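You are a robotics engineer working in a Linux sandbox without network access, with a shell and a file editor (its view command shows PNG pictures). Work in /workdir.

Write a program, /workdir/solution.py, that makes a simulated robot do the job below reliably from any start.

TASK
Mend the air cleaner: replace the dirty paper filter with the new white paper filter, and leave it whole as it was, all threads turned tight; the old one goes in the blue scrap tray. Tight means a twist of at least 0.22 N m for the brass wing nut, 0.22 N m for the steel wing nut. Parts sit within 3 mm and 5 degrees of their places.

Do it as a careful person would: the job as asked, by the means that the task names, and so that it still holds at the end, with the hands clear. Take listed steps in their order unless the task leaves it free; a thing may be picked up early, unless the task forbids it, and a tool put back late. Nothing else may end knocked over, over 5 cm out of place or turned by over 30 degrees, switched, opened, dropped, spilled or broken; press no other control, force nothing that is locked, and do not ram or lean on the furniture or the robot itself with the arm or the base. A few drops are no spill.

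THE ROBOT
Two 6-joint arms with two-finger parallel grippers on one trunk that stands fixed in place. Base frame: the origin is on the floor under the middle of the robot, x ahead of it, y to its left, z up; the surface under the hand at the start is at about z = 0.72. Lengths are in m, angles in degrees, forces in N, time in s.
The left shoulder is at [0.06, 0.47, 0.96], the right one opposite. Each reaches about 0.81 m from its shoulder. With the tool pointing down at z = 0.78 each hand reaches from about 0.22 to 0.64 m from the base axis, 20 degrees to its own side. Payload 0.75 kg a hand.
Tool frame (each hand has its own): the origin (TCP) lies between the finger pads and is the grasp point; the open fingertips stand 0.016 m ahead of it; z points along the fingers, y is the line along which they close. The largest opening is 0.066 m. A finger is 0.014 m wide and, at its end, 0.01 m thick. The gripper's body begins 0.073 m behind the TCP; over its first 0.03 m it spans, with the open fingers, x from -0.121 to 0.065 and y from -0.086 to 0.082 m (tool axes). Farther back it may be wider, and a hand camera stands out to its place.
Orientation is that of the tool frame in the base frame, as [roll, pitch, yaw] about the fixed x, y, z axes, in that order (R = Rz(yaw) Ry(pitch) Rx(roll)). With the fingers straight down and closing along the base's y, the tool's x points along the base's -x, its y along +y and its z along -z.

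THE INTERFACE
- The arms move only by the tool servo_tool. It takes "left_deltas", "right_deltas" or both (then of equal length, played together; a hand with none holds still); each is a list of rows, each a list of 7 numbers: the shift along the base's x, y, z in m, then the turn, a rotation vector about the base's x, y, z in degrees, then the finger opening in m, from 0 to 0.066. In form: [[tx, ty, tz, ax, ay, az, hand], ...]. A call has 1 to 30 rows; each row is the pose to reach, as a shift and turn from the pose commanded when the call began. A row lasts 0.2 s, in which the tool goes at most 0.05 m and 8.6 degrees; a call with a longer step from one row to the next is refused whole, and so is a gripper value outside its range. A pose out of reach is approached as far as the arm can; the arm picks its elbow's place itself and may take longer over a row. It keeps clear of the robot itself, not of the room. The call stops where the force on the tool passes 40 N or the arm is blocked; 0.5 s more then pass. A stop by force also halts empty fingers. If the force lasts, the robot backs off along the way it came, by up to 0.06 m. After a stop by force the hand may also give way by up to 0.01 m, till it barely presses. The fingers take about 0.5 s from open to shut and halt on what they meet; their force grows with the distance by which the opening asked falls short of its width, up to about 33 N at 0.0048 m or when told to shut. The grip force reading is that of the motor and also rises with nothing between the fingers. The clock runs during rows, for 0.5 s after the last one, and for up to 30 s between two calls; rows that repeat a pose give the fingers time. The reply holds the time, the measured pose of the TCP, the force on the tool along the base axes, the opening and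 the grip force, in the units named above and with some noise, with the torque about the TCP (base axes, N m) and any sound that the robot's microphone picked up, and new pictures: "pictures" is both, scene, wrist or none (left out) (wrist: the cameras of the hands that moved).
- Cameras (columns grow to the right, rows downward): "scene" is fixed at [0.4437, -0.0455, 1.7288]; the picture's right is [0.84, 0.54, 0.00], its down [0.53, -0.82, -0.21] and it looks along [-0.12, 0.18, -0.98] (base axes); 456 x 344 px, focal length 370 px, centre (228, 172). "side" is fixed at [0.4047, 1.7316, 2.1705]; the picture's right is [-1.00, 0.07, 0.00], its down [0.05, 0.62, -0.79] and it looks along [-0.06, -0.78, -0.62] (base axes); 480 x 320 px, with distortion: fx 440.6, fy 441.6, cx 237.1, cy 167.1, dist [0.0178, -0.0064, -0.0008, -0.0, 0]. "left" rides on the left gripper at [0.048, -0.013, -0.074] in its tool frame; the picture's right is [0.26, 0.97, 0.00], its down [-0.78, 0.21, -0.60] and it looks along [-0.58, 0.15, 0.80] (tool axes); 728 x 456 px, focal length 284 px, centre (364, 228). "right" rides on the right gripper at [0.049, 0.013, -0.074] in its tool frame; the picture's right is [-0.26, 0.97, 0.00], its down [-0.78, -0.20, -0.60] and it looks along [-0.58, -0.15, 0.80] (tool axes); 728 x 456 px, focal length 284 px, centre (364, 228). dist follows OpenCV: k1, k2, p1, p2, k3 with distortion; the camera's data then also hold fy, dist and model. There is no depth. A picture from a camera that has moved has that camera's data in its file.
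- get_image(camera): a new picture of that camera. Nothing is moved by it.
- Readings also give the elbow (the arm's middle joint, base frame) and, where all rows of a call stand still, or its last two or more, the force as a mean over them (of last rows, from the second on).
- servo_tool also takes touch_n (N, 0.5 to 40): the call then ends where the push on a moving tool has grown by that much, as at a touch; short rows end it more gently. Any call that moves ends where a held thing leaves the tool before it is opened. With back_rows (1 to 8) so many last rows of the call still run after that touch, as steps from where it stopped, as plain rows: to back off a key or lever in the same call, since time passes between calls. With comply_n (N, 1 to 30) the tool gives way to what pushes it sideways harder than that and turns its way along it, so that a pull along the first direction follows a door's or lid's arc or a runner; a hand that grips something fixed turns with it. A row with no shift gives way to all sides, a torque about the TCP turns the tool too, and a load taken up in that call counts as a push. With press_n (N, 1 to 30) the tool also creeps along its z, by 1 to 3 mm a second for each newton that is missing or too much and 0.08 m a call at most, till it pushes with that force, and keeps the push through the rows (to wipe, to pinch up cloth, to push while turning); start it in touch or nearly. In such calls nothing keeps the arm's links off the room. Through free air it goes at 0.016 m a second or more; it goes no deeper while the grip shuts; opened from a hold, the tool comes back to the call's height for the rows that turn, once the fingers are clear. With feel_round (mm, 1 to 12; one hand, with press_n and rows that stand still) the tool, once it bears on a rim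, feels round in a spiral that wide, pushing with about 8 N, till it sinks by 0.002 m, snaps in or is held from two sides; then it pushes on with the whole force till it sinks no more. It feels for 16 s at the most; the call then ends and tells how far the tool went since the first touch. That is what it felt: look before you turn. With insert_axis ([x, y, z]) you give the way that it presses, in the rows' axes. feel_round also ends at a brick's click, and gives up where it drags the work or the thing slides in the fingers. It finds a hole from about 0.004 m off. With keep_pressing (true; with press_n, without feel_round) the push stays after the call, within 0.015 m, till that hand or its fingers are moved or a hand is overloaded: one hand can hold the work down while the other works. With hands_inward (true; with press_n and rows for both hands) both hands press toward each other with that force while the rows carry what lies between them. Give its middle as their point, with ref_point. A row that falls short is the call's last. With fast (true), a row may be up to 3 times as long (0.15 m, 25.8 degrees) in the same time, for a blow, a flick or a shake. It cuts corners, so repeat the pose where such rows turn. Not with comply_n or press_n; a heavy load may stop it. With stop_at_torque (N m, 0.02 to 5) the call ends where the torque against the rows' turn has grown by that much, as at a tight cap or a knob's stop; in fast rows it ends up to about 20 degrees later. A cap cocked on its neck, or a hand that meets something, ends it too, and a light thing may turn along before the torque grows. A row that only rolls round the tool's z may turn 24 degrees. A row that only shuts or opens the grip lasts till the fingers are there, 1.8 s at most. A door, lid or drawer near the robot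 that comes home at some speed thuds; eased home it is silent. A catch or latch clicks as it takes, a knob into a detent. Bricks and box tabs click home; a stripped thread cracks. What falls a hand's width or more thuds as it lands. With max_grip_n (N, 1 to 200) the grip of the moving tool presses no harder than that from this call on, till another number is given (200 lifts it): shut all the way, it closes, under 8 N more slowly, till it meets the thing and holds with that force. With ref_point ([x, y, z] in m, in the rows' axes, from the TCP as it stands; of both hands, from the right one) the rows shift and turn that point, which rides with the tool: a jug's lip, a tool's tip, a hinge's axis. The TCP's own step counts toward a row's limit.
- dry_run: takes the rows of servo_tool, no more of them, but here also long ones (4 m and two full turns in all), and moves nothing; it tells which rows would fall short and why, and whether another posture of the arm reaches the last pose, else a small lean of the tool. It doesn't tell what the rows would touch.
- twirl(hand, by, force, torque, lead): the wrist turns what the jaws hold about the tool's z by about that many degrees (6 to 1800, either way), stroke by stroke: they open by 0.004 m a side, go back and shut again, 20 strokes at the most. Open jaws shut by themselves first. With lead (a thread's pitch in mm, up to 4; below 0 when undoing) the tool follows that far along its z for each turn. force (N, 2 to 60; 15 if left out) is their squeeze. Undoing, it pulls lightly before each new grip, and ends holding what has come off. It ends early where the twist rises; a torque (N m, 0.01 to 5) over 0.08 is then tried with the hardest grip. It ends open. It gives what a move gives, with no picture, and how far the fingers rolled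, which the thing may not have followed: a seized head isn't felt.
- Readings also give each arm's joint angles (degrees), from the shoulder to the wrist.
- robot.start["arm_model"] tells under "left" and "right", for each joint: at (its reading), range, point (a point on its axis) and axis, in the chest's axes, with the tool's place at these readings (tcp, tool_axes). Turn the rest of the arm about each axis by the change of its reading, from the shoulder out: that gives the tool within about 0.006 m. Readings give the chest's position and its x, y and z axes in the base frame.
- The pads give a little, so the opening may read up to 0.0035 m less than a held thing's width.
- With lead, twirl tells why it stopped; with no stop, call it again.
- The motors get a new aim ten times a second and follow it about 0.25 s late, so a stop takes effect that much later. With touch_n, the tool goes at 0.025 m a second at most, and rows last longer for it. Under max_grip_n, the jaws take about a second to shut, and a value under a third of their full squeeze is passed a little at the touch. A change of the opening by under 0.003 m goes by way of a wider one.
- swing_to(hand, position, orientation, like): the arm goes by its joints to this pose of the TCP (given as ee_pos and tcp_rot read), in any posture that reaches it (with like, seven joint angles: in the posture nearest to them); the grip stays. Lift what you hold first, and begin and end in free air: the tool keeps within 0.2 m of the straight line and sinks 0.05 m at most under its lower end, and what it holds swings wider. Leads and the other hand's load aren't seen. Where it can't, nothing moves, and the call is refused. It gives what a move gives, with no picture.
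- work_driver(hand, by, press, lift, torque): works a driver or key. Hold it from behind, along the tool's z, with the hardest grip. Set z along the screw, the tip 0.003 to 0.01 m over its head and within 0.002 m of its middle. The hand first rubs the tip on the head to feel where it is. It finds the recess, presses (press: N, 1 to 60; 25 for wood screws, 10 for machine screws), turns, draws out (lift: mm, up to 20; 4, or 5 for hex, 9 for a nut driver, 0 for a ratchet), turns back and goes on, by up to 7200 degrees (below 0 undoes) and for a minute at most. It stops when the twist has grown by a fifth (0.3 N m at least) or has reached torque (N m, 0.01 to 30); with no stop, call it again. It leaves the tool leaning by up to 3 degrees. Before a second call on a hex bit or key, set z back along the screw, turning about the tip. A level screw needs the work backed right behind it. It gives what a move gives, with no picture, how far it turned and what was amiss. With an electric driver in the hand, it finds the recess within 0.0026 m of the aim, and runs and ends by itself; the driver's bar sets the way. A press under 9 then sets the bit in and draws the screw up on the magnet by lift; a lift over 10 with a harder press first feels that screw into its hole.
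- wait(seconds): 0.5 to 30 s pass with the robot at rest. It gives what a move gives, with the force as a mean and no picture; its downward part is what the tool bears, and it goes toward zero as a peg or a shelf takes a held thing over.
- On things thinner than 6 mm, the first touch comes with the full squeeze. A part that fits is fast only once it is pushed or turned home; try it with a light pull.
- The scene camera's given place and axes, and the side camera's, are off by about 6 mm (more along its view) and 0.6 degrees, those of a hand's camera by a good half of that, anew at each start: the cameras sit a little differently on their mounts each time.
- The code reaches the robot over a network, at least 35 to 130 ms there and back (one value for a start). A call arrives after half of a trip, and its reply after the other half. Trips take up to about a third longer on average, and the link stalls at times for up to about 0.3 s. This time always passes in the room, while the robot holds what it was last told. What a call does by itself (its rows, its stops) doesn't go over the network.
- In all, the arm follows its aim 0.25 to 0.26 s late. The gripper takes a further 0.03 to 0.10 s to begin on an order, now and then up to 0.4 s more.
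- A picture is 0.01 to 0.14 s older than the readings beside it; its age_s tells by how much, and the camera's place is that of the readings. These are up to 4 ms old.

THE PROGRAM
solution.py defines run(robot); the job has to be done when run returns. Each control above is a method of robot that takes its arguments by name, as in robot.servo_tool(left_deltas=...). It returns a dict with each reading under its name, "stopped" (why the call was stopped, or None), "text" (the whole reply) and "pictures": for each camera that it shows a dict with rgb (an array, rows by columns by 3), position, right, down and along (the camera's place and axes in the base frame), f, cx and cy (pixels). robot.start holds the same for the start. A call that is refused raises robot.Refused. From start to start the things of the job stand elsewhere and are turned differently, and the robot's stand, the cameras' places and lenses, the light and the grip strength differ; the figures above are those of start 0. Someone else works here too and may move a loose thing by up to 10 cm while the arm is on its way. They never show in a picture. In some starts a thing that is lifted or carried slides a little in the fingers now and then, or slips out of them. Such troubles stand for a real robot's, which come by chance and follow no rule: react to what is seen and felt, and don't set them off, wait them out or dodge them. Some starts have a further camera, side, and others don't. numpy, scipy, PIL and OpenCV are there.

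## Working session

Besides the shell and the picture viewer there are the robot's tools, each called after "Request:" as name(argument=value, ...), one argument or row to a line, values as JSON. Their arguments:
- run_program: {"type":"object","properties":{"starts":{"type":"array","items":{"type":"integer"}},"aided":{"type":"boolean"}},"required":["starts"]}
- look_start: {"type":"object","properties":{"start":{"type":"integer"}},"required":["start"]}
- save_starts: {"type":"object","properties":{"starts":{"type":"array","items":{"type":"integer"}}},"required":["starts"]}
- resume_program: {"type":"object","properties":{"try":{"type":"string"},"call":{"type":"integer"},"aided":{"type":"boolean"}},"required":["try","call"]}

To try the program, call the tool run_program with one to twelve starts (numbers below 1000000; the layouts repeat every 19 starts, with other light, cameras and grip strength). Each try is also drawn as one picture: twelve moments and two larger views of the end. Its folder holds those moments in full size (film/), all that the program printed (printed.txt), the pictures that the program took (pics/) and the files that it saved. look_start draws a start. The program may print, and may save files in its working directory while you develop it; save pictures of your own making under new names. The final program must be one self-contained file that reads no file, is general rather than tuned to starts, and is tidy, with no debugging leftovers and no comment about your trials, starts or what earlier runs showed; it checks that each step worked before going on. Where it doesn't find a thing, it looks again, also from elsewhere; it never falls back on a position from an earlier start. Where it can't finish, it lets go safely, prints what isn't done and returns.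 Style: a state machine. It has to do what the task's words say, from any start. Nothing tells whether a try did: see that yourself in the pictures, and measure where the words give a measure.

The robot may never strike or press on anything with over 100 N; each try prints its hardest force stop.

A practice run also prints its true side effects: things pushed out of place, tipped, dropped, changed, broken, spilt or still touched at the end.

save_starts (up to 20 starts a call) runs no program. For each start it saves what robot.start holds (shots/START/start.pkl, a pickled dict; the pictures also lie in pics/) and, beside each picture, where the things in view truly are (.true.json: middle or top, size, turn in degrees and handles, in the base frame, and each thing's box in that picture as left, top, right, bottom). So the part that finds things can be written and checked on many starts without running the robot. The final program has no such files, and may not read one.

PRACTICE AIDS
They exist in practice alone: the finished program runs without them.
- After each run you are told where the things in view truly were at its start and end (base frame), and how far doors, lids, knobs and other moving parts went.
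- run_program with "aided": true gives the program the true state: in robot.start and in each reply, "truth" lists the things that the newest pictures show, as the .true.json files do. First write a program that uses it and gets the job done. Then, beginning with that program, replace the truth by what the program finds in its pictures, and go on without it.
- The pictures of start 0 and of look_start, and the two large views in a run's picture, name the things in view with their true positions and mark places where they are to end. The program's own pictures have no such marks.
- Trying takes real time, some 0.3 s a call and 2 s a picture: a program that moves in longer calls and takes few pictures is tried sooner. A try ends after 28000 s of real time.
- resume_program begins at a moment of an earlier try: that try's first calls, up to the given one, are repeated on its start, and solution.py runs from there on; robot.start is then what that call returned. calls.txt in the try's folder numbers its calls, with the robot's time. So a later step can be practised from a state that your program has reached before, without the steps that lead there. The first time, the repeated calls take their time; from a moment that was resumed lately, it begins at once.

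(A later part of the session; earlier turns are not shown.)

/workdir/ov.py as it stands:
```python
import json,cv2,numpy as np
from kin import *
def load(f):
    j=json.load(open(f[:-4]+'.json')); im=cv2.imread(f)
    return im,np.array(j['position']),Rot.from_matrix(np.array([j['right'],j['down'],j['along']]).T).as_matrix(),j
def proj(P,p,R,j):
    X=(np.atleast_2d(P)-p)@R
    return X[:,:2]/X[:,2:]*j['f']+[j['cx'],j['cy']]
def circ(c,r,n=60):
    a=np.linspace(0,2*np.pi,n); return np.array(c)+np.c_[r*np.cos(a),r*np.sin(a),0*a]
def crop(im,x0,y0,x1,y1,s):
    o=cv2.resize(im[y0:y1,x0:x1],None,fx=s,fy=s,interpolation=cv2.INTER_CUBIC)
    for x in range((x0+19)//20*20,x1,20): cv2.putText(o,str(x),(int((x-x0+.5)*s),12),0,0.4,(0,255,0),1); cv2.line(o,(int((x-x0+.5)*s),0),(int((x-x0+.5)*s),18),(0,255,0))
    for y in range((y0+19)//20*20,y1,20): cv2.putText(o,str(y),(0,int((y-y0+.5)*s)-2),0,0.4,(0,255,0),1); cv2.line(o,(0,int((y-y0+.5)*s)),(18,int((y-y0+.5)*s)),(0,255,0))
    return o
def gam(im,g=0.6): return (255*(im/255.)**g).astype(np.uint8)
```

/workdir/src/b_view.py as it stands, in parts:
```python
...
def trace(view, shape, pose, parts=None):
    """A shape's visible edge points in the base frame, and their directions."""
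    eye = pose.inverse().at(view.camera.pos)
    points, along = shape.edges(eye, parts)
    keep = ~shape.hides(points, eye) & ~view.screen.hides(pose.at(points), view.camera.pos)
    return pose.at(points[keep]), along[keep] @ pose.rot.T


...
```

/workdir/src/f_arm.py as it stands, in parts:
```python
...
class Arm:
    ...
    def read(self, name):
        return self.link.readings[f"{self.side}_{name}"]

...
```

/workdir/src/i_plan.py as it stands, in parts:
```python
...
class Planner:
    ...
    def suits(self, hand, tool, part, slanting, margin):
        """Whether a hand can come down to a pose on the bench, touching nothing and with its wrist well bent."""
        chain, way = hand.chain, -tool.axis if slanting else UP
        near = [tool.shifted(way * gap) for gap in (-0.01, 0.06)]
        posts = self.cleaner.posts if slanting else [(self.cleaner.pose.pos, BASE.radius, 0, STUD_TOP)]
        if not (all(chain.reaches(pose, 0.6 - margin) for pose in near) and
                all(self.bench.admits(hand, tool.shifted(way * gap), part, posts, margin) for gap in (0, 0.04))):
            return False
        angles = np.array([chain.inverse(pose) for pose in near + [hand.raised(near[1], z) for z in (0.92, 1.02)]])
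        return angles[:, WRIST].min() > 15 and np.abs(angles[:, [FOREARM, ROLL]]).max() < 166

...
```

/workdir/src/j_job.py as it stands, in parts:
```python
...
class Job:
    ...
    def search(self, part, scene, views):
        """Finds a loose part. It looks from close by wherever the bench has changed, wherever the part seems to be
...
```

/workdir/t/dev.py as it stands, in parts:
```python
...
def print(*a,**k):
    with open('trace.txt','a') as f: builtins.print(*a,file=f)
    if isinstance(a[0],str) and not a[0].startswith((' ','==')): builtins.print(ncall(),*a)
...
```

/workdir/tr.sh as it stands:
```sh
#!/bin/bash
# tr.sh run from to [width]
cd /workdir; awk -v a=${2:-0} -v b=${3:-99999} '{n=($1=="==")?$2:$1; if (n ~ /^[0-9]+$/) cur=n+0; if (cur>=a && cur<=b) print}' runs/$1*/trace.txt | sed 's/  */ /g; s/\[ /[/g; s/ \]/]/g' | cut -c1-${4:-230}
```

```bash
cd /workdir && ./tr.sh 049_start71 605 760 250 | cut -c1-250 | python3 -c "
import sys,re
for l in sys.stdin:
    l=l.rstrip()
    if l.startswith(' T '): print('    T',[x.strip() for x in l[3:].split('|') if 'cover' in x or 'base' in x])
    else: print(re.sub(r'new f\[.*?\] brass\[.*?\] foam \[.*?\]','',l).replace('array',''))"
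```

```text
 605 trim 2 rounds left [0.5 0.3 0.7]
 607 grip (0.066,) w 0.066 f 0.1
== 608 CHECK foam sleeve sim 978 real 1720
 611 inspect ok site [452.3 -48.4 719.7] y-88.4 sag [-2.7 1.1 0.]  0.94 0.96 0.96 n0.98 b0.95 f0.98
    T ['cover [746 -255] z0 t0', 'base [0.455, -0.05] y-90.0']
 611 bears foam sleeve True [0.4 -0.4 -0.1] 0.94 0.94 0.94 0.94 f0.98
== 611 CHOOSE foam sleeve sim 986 real 1732
 plan right lean 46 take -173 [0.7486 -0.2611 0.7242] leave -158 None
== 611 PICK_UP cover sim 986 real 1732
 614 inspect ok site [452.6 -59.6 724.1] y-89.6 sag [-1.5 0.5 0.]  0.65 0.7 0.64 0.64 0.64 n0.76 b0.95 f1.0
    T ['cover [746 -255] z0 t0', 'base [0.455, -0.05] y-90.0']
 616 bench (([746. , -262.7, 721.7]), 0) 0.93 T cover [746 -255] z0 t0 | base [0.455, -0.05] y-90.0
 618 bench (([746.3, -263.5, 721.4]), 0) 0.9 T cover [746 -255] z0 t0 | base [0.455, -0.05] y-90.0
 620 bench (([746.4, -263.4, 721.2]), 0) 0.86 T cover [746 -255] z0 t0 | base [0.455, -0.05] y-90.0
 623 trim 3 rounds left [5.5 0.4 0.5]
 625 slide True off [3. 0.4 5.3] F [-13.8, -5.3, 3.3]
PICK_UP: the fingers do not get down beside the cover
== 625 RECOVER cover sim 1010 real 1765
 627 grip (0.066,) w 0.066 f 0.1
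== 628 SURVEY cover sim 1014 real 1769
 633 inspect ok site [448.8 -48.5 719.] y-87.8 sag [-2.8 1. 0.]  0.88 0.98 0.98 n0.89 b0.89 f0.96
    T ['cover [746 -255] z0 t0', 'base [0.455, -0.05] y-90.0']
 638 inspect ok site [448.2 -56. 719.2] y-91.8 sag [-1.5 2.2 0.]  0.81 0.82 0.95 n0.89 b0.79 f0.96
    T ['cover [746 -255] z0 t0', 'base [0.455, -0.05] y-90.0']
 643 loose right at [525. -62.5 720.] (([488.8, -69.5, 745.6]), ([-0.46, 0.28, 0.84])) 0.28 0.31 0.43 0.49 0.4 0.52 0.52 0.54 0.53 0.48
 645 loose right at [501. -289. 720.] (([471.9, -223. , 753.2]), ([0.01, -1. , -0.])) 0.42 0.42 0.45 0.49 0.52 0.5 0.75 0.5 0.43
 647 loose right at [442.5 -320. 720.] (([451.6, -226. , 759.7]), ([0.02, -1. , -0.05])) 0.48 0.51 0.44 0.58 .. 12 .. 0.55 0.54 0.57 0.64 0.51
 651 loose left at [464. 210.5 720.] (([561.1, 341.3, 760.3]), ([-0.07, -0.99, -0.11])) 0.66 0.37 0.61 0.42 0.28 0.33 0.33 0.33
 655 loose right at [731.4 -265.8 720.] (([748.5, -260.2, 724.1]), ([-0.01, 0.02, 1.])) 0.95
 655 search cover (([748.5, -260.2, 724.1]), ([-0.01, 0.02, 1.]), 0) T cover [746 -255] z0 t0 | base [0.455, -0.05] y-90.0
== 655 CHOOSE cover sim 1075 real 1862
 plan right lean 46 take -173 [0.7485 -0.2602 0.7271] leave -158 None
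== 655 PICK_UP cover sim 1075 real 1862
 658 inspect ok site [453.2 -61.6 715.4] y-89.6 sag [-2.9 1.1 0.]  0.68 0.63 0.69 0.63 0.63 n0.95 b0.85 f1.0
    T ['cover [746 -255] z0 t0', 'base [0.455, -0.05] y-90.0']
 660 bench (([745.6, -267.8, 722.1]), 1) 0.83 T cover [746 -255] z0 t0
 662 bench (([745.8, -267.4, 721.5]), 0) 0.93 T cover [746 -255] z0 t0
 664 bench (([745.9, -266.8, 721.7]), 0) 0.92 T cover [746 -255] z0 t0
 666 trim 2 rounds left [0.3 0.9 0.2]
 668 slide True off [0.4 -0.3 1.] F [-10.9, -4.1, 5.9]
 668 trim 0 rounds left [0.8 0.5 0.1]
 669 grip (0, 200.0) w 0.0376 f 27.9
 672 hold [-74. 3.6 76.6] ax [41.8 -2.1] w 0.0376 H0.93/1 T cover [743 -256] z15 t1
== 672 PUT_ON cover sim 1101 real 1899
 674 inspect ok site [455. -57.4 719.3] y-88.9 sag [-1. -0.1 0.]  HELD [18.4 106.8 199.1] tilt [2.1 0.3] hold [-74. 3.5 76.6] H0.93/1 0.88 0.97 0.97 n0.93 b0.95 f0.96
    T ['cover [562 -71] z197 t2', 'base [0.455, -0.05] y-90.0']
 676 inspect None site [453.2 -61.6 715.4] y-89.6 sag [-2.9 1.1 0.]  HELD [1.2 1.2 207.4] tilt [0.2 0.1] hold [-74.1 3.5 76.5] H0.96/1 0.0 0.0 0.0 0.0 0.0 0.0 0.0 0.0 0.0
    T ['cover@[1 -5] z204 t3', 'base [0.455, -0.05] y-90.0']
 683 slide True off [-0.4 0.2 0.6] F [0.9, 2.0, 4.0] h 155.6
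 684 inspect None site [453.2 -61.6 715.4] y-89.6 sag [-2.9 1.1 0.]  HELD [-0.5 -0.6 155.6] tilt [0.1 0.1] hold [-74.1 3.5 76.5] H0.96/1 0.0 0.0 0.0 0.0 0.0 0.0 0.0 0.0 0.0
    T ['cover@[-1 -2] z152 t3', 'base [0.455, -0.05] y-90.0']
 689 slide True off [-0.4 1.3 0.3] F [0.6, 1.4, 3.5] h 125.3
 690 inspect None site [453.2 -61.6 715.4] y-89.6 sag [-2.9 1.1 0.]  HELD [-1.6 -0.4 125.3] tilt [0.2 -0.] hold [-74.1 3.4 76.6] H0.96/1 0.0 0.0 0.0 0.0 0.0 0.0 0.0 0.0 0.0
    T ['cover@[-1 0] z122 t3', 'base [0.455, -0.05] y-90.0']
 693 slide True off [0.5 -1.2 1.5] F [0.4, 1.7, 3.5] h 105.5
 694 inspect None site [453.2 -61.6 715.4] y-89.6 sag [-2.9 1.1 0.]  HELD [0.7 0.6 105.5] tilt [0.2 -0.1] hold [-74.1 3.4 76.6] H0.95/1 0.0 0.0 0.0 0.0 0.0 0.0 0.0 0.0 0.0
    T ['cover@[0 -2] z102 t3', 'base [0.455, -0.05] y-90.0']
 696 inspect None site [453.2 -61.6 715.4] y-89.6 sag [-2.9 1.1 0.]  HELD [0.6 1. 101.4] tilt [0.3 0.] hold [-74.1 3.4 76.6] H0.94/1 0.0 0.0 0.0 0.0 0.0 0.0 0.0 0.0 0.0
    T ['cover@[0 -1] z98 t3', 'base [0.455, -0.05] y-90.0']
 706 trim 10 rounds left [2.5 1.2 0.1]
 707 dip F [-2.2, -3.6, 4.8] h 92.3 at [-0.9 0.3 177.3]
 709 slide True off [0.3 0.6 2.1] F [1.9, 4.5, 4.3] h 80.1
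 710 inspect None site [453.2 -61.6 715.4] y-89.6 sag [-2.9 1.1 0.]  HELD [-1.1 1.1 80.2] tilt [0.2 -0.4] hold [-74. 3.4 76.6] H0.91/1 0.0 0.0 0.0 0.0 0.32 0.0 0.32 0.0 0.0
    T ['cover@[0 1] z77 t3', 'base [0.455, -0.05] y-90.0']
 712 inspect ok site [454.1 -59.5 717.4] y-89.5 sag [-2.8 1. 0.]  HELD [0.7 0.2 75.1] tilt [0.2 -0.4] hold [-74. 3.3 76.6] H0.88/1 0.96 1.0 1.0 n0.0! b0.0! f0.0!
    T ['cover@[0 1] z74 t3', 'base [0.455, -0.05] y-90.0']
 722 trim 10 rounds left [1.3 0.4 0.2]
 723 dip F [-3.2, -5.1, 7.0] h 68.6 at [-0.2 1.2 68.6]
 724 slide False off [1.1 0.5 9.3] F [-7.1, -5.3, 12.9] h 68.4
 726 grip (0.066,) w 0.0656 f 0.0
== 727 CHECK cover sim 1160 real 2014
 730 inspect ok site [450.9 -53.4 721.2] y-88.3 sag [-3.7 2. 0.] cover[0.9 -0.6 69.3] 0.77 0.79 0.75 0.96 0.96 c0.8
    T ['cover@[0 2] z66 t4', 'base [0.455, -0.05] y-90.0']
 730 bears cover True [-5.4 -0.4 2.8] 0.96 0.95 c0.91
CHECK: the cover is not on its seat
== 730 RECOVER cover sim 1167 real 2030
 732 grip (0.066,) w 0.0656 f 0.0
== 733 SURVEY cover sim 1174 real 2036
 738 inspect ok site [447.4 -54. 723.] y-87.9 sag [-3.4 2. 0.] cover[0.1 -0.6 67.8] 0.75 0.74 0.71 0.89 0.89 c0.73
    T ['cover@[0 2] z66 t4', 'base [0.455, -0.05] y-90.0']
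 738 crooked cover False [0.1 -0.6 67.8] ax [0. 0.01 1.] 0.97 0.96 c0.78! 0.77 0.87 0.86 0.58 0.86 0.57 0.63 0.63
 738 bears cover True [1.5 -1.1 4.6] c0.75
== 738 CHOOSE cover sim 1181 real 2062
 plan right lean 20 take -158 None leave -158 None
== 738 GRASP cover sim 1181 real 2062
 741 inspect ok site [453. -54.9 716.6] y-88.1 sag [-3.6 1.9 0.] cover[0.9 -0.2 70.7] 0.8 0.72 0.71 0.8 0.8 c0.89
    T ['cover@[0 2] z66 t4', 'base [0.455, -0.05] y-90.0']
 743 inspect ok site [453.6 -54.9 718.3] y-88.3 sag [-4.1 2.5 0.] cover[1.1 -0.2 70.6] 0.72 0.67 0.78 0.71 0.71 c0.85
    T ['cover@[0 2] z66 t4', 'base [0.455, -0.05] y-90.0']
 745 inspect ok site [453.7 -54.4 718.1] y-88.4 sag [-4.3 2.8 0.] cover[1.3 -0.1 70.5] 0.83 0.67 0.67 c0.86
    T ['cover@[0 2] z66 t4', 'base [0.455, -0.05] y-90.0']
 746 trim 1 rounds left [2.3 0.6 0.1]
 748 slide True off [0.8 0.8 0.5] F [2.1, 2.0, 4.4]
 754 trim 6 rounds left [1.3 0.2 0.6]
 755 grip (0, 200.0) w 0.0385 f 27.5
== 756 LIFT_OFF cover sim 1221 real 2117
 757 inspect None site [453.7 -54.4 718.1] y-88.4 sag [-4.3 2.8 0.]  HELD [0.9 -1. 70.8] tilt [0. 0.9] hold [-34.1 -0.7 101.3] H0.84/3 0.76 0.76 0.73 0.0 0.39 0.0 0.49 0.0 0.4
    T ['cover@[-1 2] z67 t3', 'base [0.455, -0.05] y-90.0']
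```

```bash
cd /workdir && cat > tc.sh <<'EOT'
#!/bin/bash
# tc.sh run from to word : compact trace, truth lines reduced to one part
cd /workdir; ./tr.sh $1 $2 $3 300 | grep -v ' turn False' | python3 -c "
import sys,re
out=[]
for l in sys.stdin:
    l=l.rstrip()
    if l.startswith(' T '): out[-1]+=' T '+' '.join(x.strip() for x in l[3:].split('|') if '$4' in x)
    else: out.append(re.sub(r'( 0\.0){3,}',' 0..',re.sub(r'(new f|brass|foam |dirty)\[.*?\] ','',l)).replace('array','').replace('n0.0! b0.0! f0.0!','')[:230])
print('\n'.join(out))"
EOT
chmod +x tc.sh; ./tc.sh 049_start71 756 1075 cover | cut -c1-220 | grep -v " loose "
```

```text
== 756 LIFT_OFF cover sim 1221 real 2117
 757 inspect None site [453.7 -54.4 718.1] y-88.4 sag [-4.3 2.8 0.] HELD [0.9 -1. 70.8] tilt [0. 0.9] hold [-34.1 -0.7 101.3] H0.84/3 0.76 0.76 0.73 0.0 0.39 0.0 0.49 0.0 0.4 T cover@[-1 2] z67 t3
 775 slide True off [-0.7 -0.7 -4.6] F [-10.6, -12.6, -6.0] h 188.4
 776 hold [-33.9 -0.2 101.1] ax [20.1 0.1] w 0.0385 H0.94/1 T cover@[0 -1] z185 t3 | base [0.455, -0.05] y-90.0
== 776 PUT_ON cover sim 1240 real 2159
 778 inspect ok site [445.2 -63. 724.7] y-88.0 sag [-3.3 2.2 0.] HELD [71.8 -62.1 203.2] tilt [1.4 -0.2] hold [-33.9 -0.2 101.1] H0.93/1 0.86 0.84 0.84 n0.91 b0.89 f0.79 T cover [389 -135] z206 t4
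 780 inspect None site [453.7 -54.4 718.1] y-88.4 sag [-4.3 2.8 0.] HELD [0.1 -1.9 200.9] tilt [-0.5 0.4] hold [-34. -0.2 101.1] H0.94/1 0.. T cover@[-1 0] z198 t3
 786 slide True off [1.9 -1.1 -2.4] F [1.1, 2.6, 4.6] h 152.6
 787 inspect ok site [453.8 -62.2 720.5] y-89.3 sag [-3.7 2.3 0.] HELD [-7.6 1.8 150.2] tilt [0.5 0.1] hold [-34. -0.2 101.1] H0.92/1 1.0 1.0 1.0  T cover@[3 0] z148 t3
 792 slide True off [-0. 0. -1.3] F [11.6, 13.9, 0.0] h 123.7
 793 inspect ok site [453.2 -63.2 718.7] y-88.3 sag [-3.6 2. 0.] HELD [-1.3 0.9 125.5] tilt [0.1 -0.2] hold [-33.9 -0.2 101.2] H0.91/1 1.0 1.0 1.0  T cover@[1 -7] z122 t3
 797 slide True off [0.4 0.4 -1.1] F [1.1, 2.6, 4.5] h 102.9
 798 inspect ok site [453.3 -63.3 718.3] y-88.5 sag [-3.6 2. 0.] HELD [-0.6 0.1 103.2] tilt [0.1 0.1] hold [-34. -0.2 101.2] H0.89/1 1.0 1.0 1.0  T cover@[0 -7] z100 t3
 800 inspect ok site [453.4 -63.1 718.1] y-88.5 sag [-3.6 2.1 0.] HELD [0.4 -0.7 98.8] tilt [0. 0.1] hold [-33.9 -0.2 101.2] H0.91/1 1.0 1.0 1.0  T cover@[-1 -8] z95 t3
 801 trim 1 rounds left [1.5 0.1 0.3]
 802 dip F [-6.1, -6.7, 7.8] h 96.7 at [-1. 0.8 181.7]
 804 inspect ok site [453.3 -63. 718.1] y-88.4 sag [-3.7 2.1 0.] HELD [1.7 -2.6 98.3] tilt [-0.4 0.5] hold [-34. -0.3 101.2] H0.88/1 1.0 1.0 1.0  T cover@[-2 -9] z95 t2
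 813 trim 9 rounds left [7.9 0.2 0.5]
 814 dip F [-10.0, -10.1, 6.8] h 97.0 at [-0.3 0.8 181.9]
 816 inspect ok site [453.1 -63. 717.9] y-88.5 sag [-3.7 2. 0.] HELD [2.1 -2.1 98.8] tilt [-0.4 0.4] hold [-34. -0.3 101.2] H0.87/1 1.0 1.0 1.0  T cover@[-2 -9] z96 t2
 817 trim 1 rounds left [4.5 0.3 0.4]
 818 dip F [-1.0, -1.0, 10.8] h 96.9 at [-1. 1. 181.9]
 820 inspect ok site [453.3 -63.2 718.4] y-88.5 sag [-3.6 2.1 0.] HELD [-0. 1.3 98.6] tilt [0.1 -0.3] hold [-33.9 -0.2 101.2] H0.9/1 1.0 1.0 1.0  T cover@[1 -8] z95 t3
 823 trim 3 rounds left [4.6 0.2 0.4]
 824 dip F [-7.7, -7.9, 7.4] h 96.6 at [0.7 1.6 181.6]
 826 inspect ok site [453. -63. 718.6] y-88.3 sag [-3.6 2.1 0.] HELD [-0.7 3.3 105.5] tilt [0.2 -0.1] hold [-33.9 -0.3 101.2] H0.89/1 1.0 1.0 1.0  T cover@[3 -7] z102 t3
 831 trim 5 rounds left [11.4 0. 0.3]
 832 dip F [-6.4, -8.8, 8.9] h 96.4 at [-0.8 2. 181.4]
 834 inspect ok site [453.1 -63.1 718.1] y-88.4 sag [-3.6 2.1 0.] HELD [-0.6 -2.2 99.1] tilt [-0.1 0.1] hold [-34. -0.5 101.2] H0.9/1 1.0 1.0 1.0  T cover@[-2 -7] z96 t2
 837 trim 3 rounds left [4.2 0.2 0.4]
 838 dip F [-3.8, -3.3, 11.6] h 96.6 at [-0.8 -2. 181.6]
 840 inspect ok site [453. -63.1 717.7] y-88.5 sag [-3.6 2. 0.] HELD [3. 1.2 99.4] tilt [-0.2 0.1] hold [-33.9 -0.4 101.2] H0.9/1 1.0 1.0 1.0  T cover@[1 -10] z96 t2
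 844 trim 4 rounds left [7.7 0.4 0.4]
 845 dip F [-8.9, -10.3, 6.8] h 97.3 at [1.6 3.4 182.3]
 847 inspect ok site [453. -62.9 718.1] y-88.4 sag [-3.6 2.1 0.] HELD [-0.9 0.2 100.9] tilt [-0.3 0.1] hold [-33.9 -0.4 101.2] H0.9/1 1.0 1.0 1.0  T cover@[0 -6] z98 t2
 857 trim 10 rounds left [9.2 1. 0.6]
 858 dip F [-4.8, -5.2, 8.6] h 96.7 at [-1.6 -0.5 181.7]
 860 inspect ok site [453.2 -62.9 717.7] y-88.5 sag [-3.6 2.1 0.] HELD [1.9 -3.3 100.3] tilt [0.2 0.2] hold [-34. -0.6 101.1] H0.88/1 1.0 1.0 1.0  T cover@[-3 -10] z97 t3
 861 trim 1 rounds left [5.5 0. 0.]
 862 dip F [-5.5, -5.6, 7.3] h 97.2 at [0.6 -0.7 182.2]
PUT_ON: the cover does not pass along the stud
== 862 RECOVER cover sim 1339 real 2415
 878 slide True off [1.1 -0.4 -3.2] F [-11.4, -12.0, -6.6] h 189.8
== 878 PUT_ON cover sim 1355 real 2446
 880 inspect ok site [446.6 -55.4 716.9] y-88.1 sag [-2.4 1.3 0.] HELD [87.7 -65.5 212.1] tilt [2.1 -0.] hold [-33.7 -0.7 101.1] H0.93/1 0.84 0.93 0.93 n0.91 b0.92 f0.95 T cover [388 -145] z207 t3
 882 inspect None site [453.2 -62.9 717.7] y-88.5 sag [-3.6 2.1 0.] HELD [0.2 -1.5 204.5] tilt [-0.3 0.1] hold [-33.9 -0.6 101.1] H0.93/1 0.. T cover@[-1 -9] z201 t2
 889 slide True off [-0.7 1.1 -2.1] F [3.2, 1.8, 4.5] h 152.9
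 890 inspect None site [453.2 -62.9 717.7] y-88.5 sag [-3.6 2.1 0.] HELD [-1.1 -1.2 152.9] tilt [-0. 0.3] hold [-33.9 -0.7 101.1] H0.95/1 0.. T cover@[-1 -7] z149 t2
 895 slide True off [-0.6 1.6 -1.] F [2.2, 1.7, 4.4] h 124.0
 896 inspect ok site [453. -63.3 717.9] y-88.3 sag [-3.5 2. 0.] HELD [-2.2 -0.9 123.7] tilt [0.1 0.3] hold [-33.9 -0.7 101.1] H0.92/1 1.0 1.0 1.0  T cover@[-1 -6] z120 t3
 899 slide True off [-0.3 0.3 -0.6] F [1.0, 2.1, 3.2] h 103.4
 900 inspect ok site [453.2 -63.1 718.1] y-88.4 sag [-3.5 2.1 0.] HELD [-0.2 -1.2 103.2] tilt [0.1 0.4] hold [-33.9 -0.7 101.2] H0.88/1 1.0 1.0 1.0  T cover@[-1 -7] z100 t3
 902 inspect ok site [453. -63.1 718.3] y-88.5 sag [-3.5 2.1 0.] HELD [-0.7 -1.1 99.1] tilt [0.1 0.1] hold [-33.9 -0.7 101.2] H0.88/1 1.0 1.0 1.0  T cover@[-1 -7] z96 t3
 903 trim 1 rounds left [1.7 0.2 0.2]
 904 dip F [-1.9, -2.3, 9.3] h 96.5 at [-0.8 0.6 181.5]
 906 inspect ok site [452.9 -62.8 717.8] y-88.5 sag [-3.6 2.1 0.] HELD [1.2 0.2 99.6] tilt [-0.2 0.2] hold [-33.9 -0.6 101.2] H0.88/1 1.0 1.0 1.0  T cover@[0 -8] z96 t2
 907 trim 1 rounds left [4.9 0.1 0.3]
 908 dip F [-8.4, -9.3, 7.4] h 97.3 at [-0.6 1.2 182.3]
 910 inspect ok site [453.3 -62.9 718.] y-88.5 sag [-3.5 2.1 0.] HELD [-1.6 -0.3 99.6] tilt [0.2 0.2] hold [-33.9 -0.7 101.2] H0.88/1 1.0 1.0 1.0  T cover@[-1 -6] z96 t3
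 916 trim 6 rounds left [4.4 0. 0.1]
 917 dip F [-8.4, -8.4, 6.8] h 96.8 at [-0.4 -0.2 181.8]
 919 inspect ok site [453. -62.8 718.] y-88.5 sag [-3.5 2.1 0.] HELD [2.7 0.5 99.4] tilt [0. 0.1] hold [-33.9 -0.7 101.1] H0.88/1 1.0 1.0 1.0  T cover@[0 -10] z96 t2
 926 trim 7 rounds left [5.6 0.3 0.3]
 927 dip F [-8.3, -9.1, 6.8] h 96.8 at [2.2 0.2 181.8]
 929 inspect ok site [452.9 -63. 717.9] y-88.4 sag [-3.5 2.1 0.] HELD [-1.9 2.5 106.4] tilt [0.4 -0.1] hold [-33.9 -0.8 101.2] H0.89/1 1.0 1.0 1.0  T cover@[2 -6] z103 t3
 931 trim 2 rounds left [12.1 0.4 0.4]
 932 dip F [-7.2, -8.2, 9.6] h 96.7 at [-2.7 3.1 181.7]
 934 inspect ok site [452.8 -62.9 717.9] y-88.5 sag [-3.5 2.1 0.] HELD [-0.8 -0.7 98.7] tilt [-0. 0.2] hold [-34. -1. 101.] H0.9/1 1.0 1.0 1.0  T cover@[-1 -6] z95 t2
 940 trim 6 rounds left [4.3 0.1 0.5]
 941 dip F [-9.9, -11.2, 7.5] h 96.9 at [-2. -0.6 181.9]
 943 inspect ok site [452.8 -62.8 718.2] y-88.6 sag [-3.5 2.1 0.] HELD [0.9 4.4 99.9] tilt [-0. -0.3] hold [-34. -0.9 101.1] H0.89/1 1.0 1.0 1.0  T cover@[4 -8] z97 t3
 949 trim 6 rounds left [6.4 0.2 0.5]
 950 dip F [-5.3, -6.1, 7.6] h 96.7 at [1.7 3.4 181.7]
 952 inspect ok site [452.5 -63. 717.8] y-88.4 sag [-3.5 2. 0.] HELD [-1.1 1.2 101.] tilt [-0.2 0.] hold [-34.1 -1. 101.] H0.91/1 1.0 1.0 1.0  T cover@[1 -6] z98 t2
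 954 trim 2 rounds left [6.9 0.2 0.]
 955 dip F [-9.4, -11.7, 7.4] h 96.8 at [-2.6 1.2 181.8]
 957 inspect ok site [452.7 -63.1 718.1] y-88.4 sag [-3.4 2.1 0.] HELD [0.2 -1.4 99.7] tilt [-0.1 -0.1] hold [-34. -1. 101.] H0.89/1 1.0 1.0 1.0  T cover@[-2 -7] z96 t2
 965 trim 8 rounds left [7.1 0.3 0.2]
 966 dip F [-6.6, -7.7, 8.4] h 96.7 at [1.1 0. 181.7]
PUT_ON: the cover does not pass along the stud
== 966 RECOVER cover sim 1453 real 2670
 982 slide True off [-1.1 0. -3.3] F [-10.4, -11.8, -5.3] h 189.7
== 982 SET_DOWN cover sim 1469 real 2701
 986 hold [-30.3 -0.5 102.7] ax [18.4 0.5] w 0.0371 H0.9/1 T cover [593 -135] z44 t4 | base [0.455, -0.05] y-90.0
 990 slide True off [-0.8 -0.2 -2.9] F [-13.2, -7.7, 0.6] h 11.1
 995 slide False off [0.2 1.2 24.1] F [-8.5, -4.5, 8.5] h 6.1
 997 grip (0.066,) w 0.0657 f 0.0
 999 bench (([594.4, -139.6, 723.5]), 0) 0.86 T cover [592 -131] z0 t0 | base [0.455, -0.05] y-90.0
== 999 CHOOSE cover sim 1496 real 2754
 plan right lean 20 take -158 None leave -128 [0.595 -0.14 0.72]
== 999 SURVEY cover sim 1496 real 2755
 1004 inspect ok site [447.7 -52.2 718.1] y-88.3 sag [-3.1 2. 0.] 0.8 0.8 0.94 0.94 n0.89 b0.9 f0.99 T cover [592 -131] z0 t0
 1009 inspect ok site [448.5 -55.9 718.5] y-92.0 sag [-1.5 2.1 0.] 0.68 0.67 0.75 0.89 0.89 n0.9 b0.79 f0.94 T cover [592 -131] z0 t0
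 1014 search cover (([592.8, -132. , 722.3]), ([-0. , 0.02, 1.]), 0) T cover [592 -131] z0 t0 | base [0.455, -0.05] y-90.0
== 1014 CHOOSE cover sim 1531 real 2814
 plan right lean 20 take -128 [0.5928 -0.132 0.7253] leave -158 None
== 1014 PICK_UP cover sim 1531 real 2815
 1017 inspect ok site [452.8 -52.8 715.8] y-89.1 sag [-2. 0.6 0.] 0.62 0.66 0.72 0.77 0.75 n1.0 b0.91 f1.0 T cover [592 -131] z0 t0
 1021 bench (([595.1, -133.2, 723.9]), 0) 0.88 T cover [592 -131] z0 t0 | base [0.455, -0.05] y-90.0
 1023 bench (([595.2, -134.2, 723.7]), 0) 0.87 T cover [592 -131] z0 t0 | base [0.455, -0.05] y-90.0
 1025 bench (([595. , -134.6, 723.7]), 0) 0.9 T cover [592 -131] z0 t0 | base [0.455, -0.05] y-90.0
 1025 trim 0 rounds left [0.2 0.7 0.2]
 1027 slide True off [0.7 0.2 -1.1] F [-2.2, -1.0, 5.0]
 1035 trim 8 rounds left [1.9 0.2 0.5]
 1036 grip (0, 200.0) w 0.0376 f 27.8
 1039 hold [-32.7 0.7 101.3] ax [18.7 -0.3] w 0.0376 H0.9/1 T cover [589 -135] z28 t1 | base [0.455, -0.05] y-90.0
== 1039 PUT_ON cover sim 1574 real 2890
 1043 inspect ok site [448.9 -49.5 718.8] y-88.1 sag [-2.1 0.2 0.] HELD [86.1 -66. 211.7] tilt [1.1 -0.6] hold [-32.8 0.4 101.2] H0.9/1 0.93 0.98 0.98 n0.92 b0.94 f1.0 T cover [389 -138] z210 t1
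 1045 inspect None site [452.8 -52.8 715.8] y-89.1 sag [-2. 0.6 0.] HELD [1.5 -3. 202.2] tilt [-0.5 0.3] hold [-32.9 0.7 101.2] H0.93/1 0.. T cover@[-2 -3] z198 t1
 1052 slide True off [-0.5 0.9 -4.8] F [2.2, 3.4, 4.4] h 150.2
 1053 inspect ok site [452. -53. 717.6] y-88.3 sag [-1.9 0.5 0.] HELD [-0.5 -0. 148.4] tilt [-0.3 0.3] hold [-33. 0.4 101.2] H0.95/1 1.0 1.0 1.0  T cover@[-1 0] z146 t1
 1058 slide True off [0.6 0.6 -2.8] F [1.8, 1.9, 4.5] h 122.2
 1059 inspect ok site [452.3 -53.3 718.6] y-88.4 sag [-1.9 0.6 0.] HELD [-0.3 0. 121.1] tilt [-0.3 0.1] hold [-33. 0.5 101.2] H0.93/1 1.0 1.0 1.0  T cover@[-1 0] z119 t1
 1062 slide True off [-0.5 -0.4 -3.] F [1.0, 1.2, 4.2] h 101.0
 1063 inspect ok site [452.2 -53.5 719.] y-88.5 sag [-1.9 0.5 0.] HELD [0.6 -0.6 100.7] tilt [-0.3 0.1] hold [-32.9 0.6 101.3] H0.89/1 1.0 1.0 1.0  T cover@[-1 -1] z100 t1
 1065 inspect ok site [452.3 -53.5 718.9] y-88.6 sag [-1.9 0.5 0.] HELD [1. -0.6 98.] tilt [-0.3 0.2] hold [-32.9 0.5 101.3] H0.89/1 1.0 1.0 1.0  T cover@[-1 -1] z97 t1
 1073 trim 8 rounds left [2. 0.2 0.3]
 1074 dip F [0.1, 0.8, 3.1] h 86.7 at [0.8 1. 171.7]
```

```bash
cd /workdir && cat vv.py | head -40; python3 - <<'EOT'
import glob,re
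for f in sorted(glob.glob('/workdir/runs/0[34][0-9]_*/trace.txt')):
    if f<'/workdir/runs/039': continue
    t=open(f).read().split('\n'); lean=None; out=[]
    for i,l in enumerate(t):
        if l.startswith('   plan'): lean=' '.join(l.split()[1:4])
        if re.match(r'== \d+ PUT_ON cover',l):
            j=next((k for k in range(i+1,len(t)) if t[k].startswith('==')),len(t)-1)
            T=[m for k in range(i,j) for m in re.findall(r'cover@\[[^\]]*\] z\d+ t(\d+)',t[k])]
            k2=next((k for k in range(j+1,len(t)) if t[k].startswith('==')),len(t)-1)
            pre=[x for x in t[max(i-14,0):i] if 'inspect' in x]
            sup=re.findall(r'\]\s+((?:\d\.\d+ ?)+)',pre[-1])[-1] if pre and re.findall(r'\]\s+((?:\d\.\d+ ?)+)',pre[-1]) else ''
            out.append(f"{lean} tilt {T[-2:]} calls {int(t[j].split()[1])-int(l.split()[1]) if t[j].startswith('==') else -1} -> {t[j].split()[2] if t[j] else ''},{t[k2].split()[2] if t[k2].startswith('==') else ''} sup {sup}")
    st=int(re.search(r'start(\d+)',f).group(1))
    if out: print(f[14:-10],st%19,' || '.join(out))
EOT
```

```text
# vv.py run calls(comma) cols box scale : overlay of recorded fits
exec(open('/workdir/off.py').read())
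import json
from mont import mont
from ov import gam
def picfile(run,n,off=0):
    d=glob.glob(f'/workdir/runs/{run}*')[0]; L=pickle.load(open(d+'/log.pkl','rb'))
    off=min(int(f.split('ck_')[1].split('_')[0]) for f in glob.glob(d+'/ck_*'))
    k=sum(1 for e in L[:n-off] if e[0]=='get_image')
    fs=[f for f in sorted(glob.glob(d+'/pics/*.png'),key=lambda f:int(os.path.basename(f).split('_')[0])) if not os.path.basename(f).startswith('000')]
    return fs[k-1]
def loadpic(f):
    j=json.load(open(f[:-4]+'.json')); j['rgb']=cv2.imread(f)[:,:,::-1].copy(); return j
def recs(run): return pickle.load(open(glob.glob(f'/workdir/runs/{run}*')[0]+'/views.pkl','rb'))
def getview(run,n,off=0):
    r=[r for r in recs(run) if r[0]==n][-1]; v=View(loadpic(picfile(run,n,off))); v.tool=Pose(r[2],r[3]); v.camera=v.tool@Pose(r[4],r[5]); v.blind=finger_mask(v,v.tool,r[6]); v.width=r[6]
    return v,[(eval(a),Pose(b,c)) for a,b,c in r[7]]
def draw(view,items,box=None,sc=2,g=0.6,dots=True):
    im=gam(view.rgb[:,:,::-1],g).copy()
    x0,y0,x1,y1=box or (0,0,im.shape[1],im.shape[0])
    im=cv2.resize(im[y0:y1,x0:x1],None,fx=sc,fy=sc,interpolation=cv2.INTER_CUBIC)
    for i,((t,pose),col) in enumerate(zip(items,[(0,0,255),(0,255,0),(255,0,255),(255,255,0),(0,128,255)]*3)):
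        v=view
        for k,(t2,p2) in enumerate(items):
            if k!=i: v=v.behind(t2.shape,p2)
        P,_=trace(v,t.shape,pose); U=view.project(P)
        for u in U[view.clear(U)]:
            if dots: cv2.circle(im,(int((u[0]-x0+.5)*sc*16-8),int((u[1]-y0+.5)*sc*16-8)),16,col,-1,cv2.LINE_AA,4)
    return im
if __name__=='__main__':
    run=sys.argv[1]; ns=list(map(int,sys.argv[2].split(','))); cols=int(sys.argv[3])
    box=list(map(int,sys.argv[4].split(','))) if len(sys.argv)>4 and sys.argv[4]!='-' else None; sc=float(sys.argv[5]) if len(sys.argv)>5 else 1
    off=int(sys.argv[6]) if len(sys.argv)>6 else 0
    cv2.imwrite('/workdir/tmp/a.png',mont([draw(*getview(run,n,off),box,sc) for n in ns],cols,[str(n) for n in ns]))
039_start57 0 left lean 20 tilt ['1', '1'] calls 35 -> CHECK,CHOOSE sup 0.89 0.92 0.92 
039_start58 1 left lean 20 tilt ['0', '0'] calls 37 -> CHECK,CHOOSE sup 
039_start63 6 right lean 20 tilt ['0', '0'] calls 34 -> CHECK,RECOVER sup  || right lean 20 tilt ['1', '1'] calls 36 -> CHECK,CHOOSE sup 
039_start66 9 left lean 20 tilt ['0', '0'] calls 28 -> RECOVER,PUT_ON sup 0.88 0.91 0.91  || left lean 20 tilt ['0', '0'] calls 39 -> CHECK,CHOOSE sup 
039_start71 14 right lean 20 tilt ['1', '1'] calls 42 -> CHECK,CHOOSE sup 0.83 0.93 0.93 
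039_start72 15 left lean 20 tilt ['1', '1'] calls 46 -> CHECK,CHOOSE sup 0.89 0.91 0.91 
039_start74 17 right lean 20 tilt ['0', '0'] calls 36 -> CHECK,CHOOSE sup 0.94 0.98 0.98 
040_start79 3 left lean 20 tilt ['0', '0'] calls 39 -> CHECK,CHOOSE sup 0.96 0.98 0.98 
040_start83 7 left lean 20 tilt ['0', '0'] calls 48 -> CHECK,CHOOSE sup 0.93 0.98 0.98 
040_start84 8 left lean 20 tilt ['1', '0'] calls 59 -> CHECK,CHOOSE sup 0.96 0.96 0.96 
040_start87 11 left lean 20 tilt ['1', '0'] calls 61 -> CHECK,RECOVER sup 0.95 0.98 0.98  || left lean 20 tilt ['0', '1'] calls 56 -> RECOVER,SET_DOWN sup  || left lean 20 tilt ['0', '0'] calls 20 -> RECOVER,PUT_ON sup  || left lean 20 tilt ['0', '0'] calls 20 -> RECOVER,SET_DOWN sup  || left lean 20 tilt ['1', '0'] calls 44 -> CHECK,CHOOSE sup 
040_start89 13 left lean 46 tilt ['1', '1'] calls 42 -> CHECK,CHOOSE sup 0.96 0.95 0.95 
040_start90 14 right lean 46 tilt ['3', '1'] calls 57 -> CHECK,RECOVER sup 0.95 0.97 0.97  || right lean 20 tilt ['1', '1'] calls 48 -> CHECK,CHOOSE sup 
040_start92 16 left lean 20 tilt ['0', '0'] calls 48 -> CHECK,CHOOSE sup 0.95 0.95 0.95 
040_start94 18 right lean 20 tilt ['0', '0'] calls 46 -> CHECK,CHOOSE sup 0.93 0.96 0.96 
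043_start139 6 right lean 20 tilt ['0', '0'] calls 43 -> CHECK,CHOOSE sup 0.99 0.99 0.99 
043_start142 9 left lean 20 tilt ['0', '0'] calls 39 -> CHECK,CHOOSE sup 0.96 0.99 0.99 
043_start146 13 left lean 46 tilt ['0', '0'] calls 44 -> CHECK,CHOOSE sup 0.96 0.97 0.97 
043_start147 14 right lean 20 tilt ['1', '1'] calls 48 -> CHECK,CHOOSE sup 0.96 0.98 0.98 
043_start150 17 right lean 20 tilt ['1', '0'] calls 49 -> CHECK,CHOOSE sup 0.96 0.98 0.98 
043_start39 1 left lean 20 tilt ['0', '0'] calls 42 -> CHECK,CHOOSE sup 0.92 0.96 0.96 
043_start72 15 left lean 20 tilt ['0', '0'] calls 42 -> CHECK,CHOOSE sup 0.98 0.99 0.99 
043_start87 11 left lean 20 tilt ['0', '0'] calls 39 -> CHECK,CHOOSE sup 0.94 0.97 0.97 
047_start147 14 right lean 46 tilt ['0', '0'] calls 40 -> CHECK,CHOOSE sup 0.63 0.66 0.85 0.97 0.97 
047_start152 0 left lean 20 tilt ['0', '0'] calls 39 -> CHECK,CHOOSE sup 0.98 0.98 0.98 
047_start153 1 left lean 20 tilt ['0', '0'] calls 39 -> CHECK,CHOOSE sup 0.92 0.93 0.93 
047_start157 5 left lean 20 tilt ['0', '0'] calls 43 -> CHECK,CHOOSE sup 0.94 0.95 0.95 
047_start160 8 left lean 20 tilt ['0', '0'] calls 42 -> CHECK,CHOOSE sup 0.96 0.96 0.96 
047_start165 13 left lean 46 tilt ['1', '0'] calls 56 -> CHECK,CHOOSE sup 0.76 0.76 0.76 0.89 0.89 
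047_start166 14 left lean 46 tilt ['1', '0'] calls 45 -> CHECK,CHOOSE sup 0.94 0.95 0.95 
047_start53 15 left lean 20 tilt ['0', '0'] calls 39 -> CHECK,CHOOSE sup 0.96 1.0 1.0 
047_start58 1 left lean 20 tilt ['0', '0'] calls 54 -> CHECK,CHOOSE sup 0.91 0.96 0.96 
049_start147 14 right lean 20 tilt ['1', '1'] calls 48 -> CHECK,CHOOSE sup 0.98 0.98 0.98 
049_start169 17 right lean 20 tilt ['1', '0'] calls 45 -> CHECK,CHOOSE sup 0.94 0.96 0.96 
049_start170 18 right lean 20 tilt ['0', '1'] calls 38 -> CHECK,CHOOSE sup 0.93 0.93 0.93 
049_start173 2 left lean 20 tilt ['0', '0'] calls 40 -> CHECK,CHOOSE sup 0.95 0.98 0.98 
049_start175 4 left lean 20 tilt ['0', '0'] calls 46 -> CHECK,CHOOSE sup 0.91 0.94 0.94 
049_start181 10 left lean 20 tilt ['0', '0'] calls 36 -> CHECK,CHOOSE sup 0.98 0.98 0.98 
049_start183 12 left lean 20 tilt ['0', '0'] calls 39 -> CHECK,CHOOSE sup 0.95 0.98 0.98 
049_start184 13 left lean 46 tilt ['0', '0'] calls 48 -> CHECK,CHOOSE sup 0.94 0.94 0.94 
049_start185 14 right lean 20 tilt ['0', '0'] calls 37 -> CHECK,CHOOSE sup 0.98 0.98 0.98 
049_start71 14 right lean 46 tilt ['3', '3'] calls 55 -> CHECK,RECOVER sup 0.68 0.63 0.69 0.63 0.63  || right lean 20 tilt ['2', '3'] calls 86 -> RECOVER,PUT_ON sup  || right lean 20 tilt ['2', '2'] calls 88 -> RECOVER,SET_DOWN sup  || right lean 20 tilt ['1', '1'] calls 49 -> CHECK,CHOOSE sup 0.62 0.66 0.72 0.77 0.75 
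```

```bash
cd /workdir && python3 vv.py 049_start71 614,658,674,712,1017,1043 3 - 0.9
```

```text
(no output)
```

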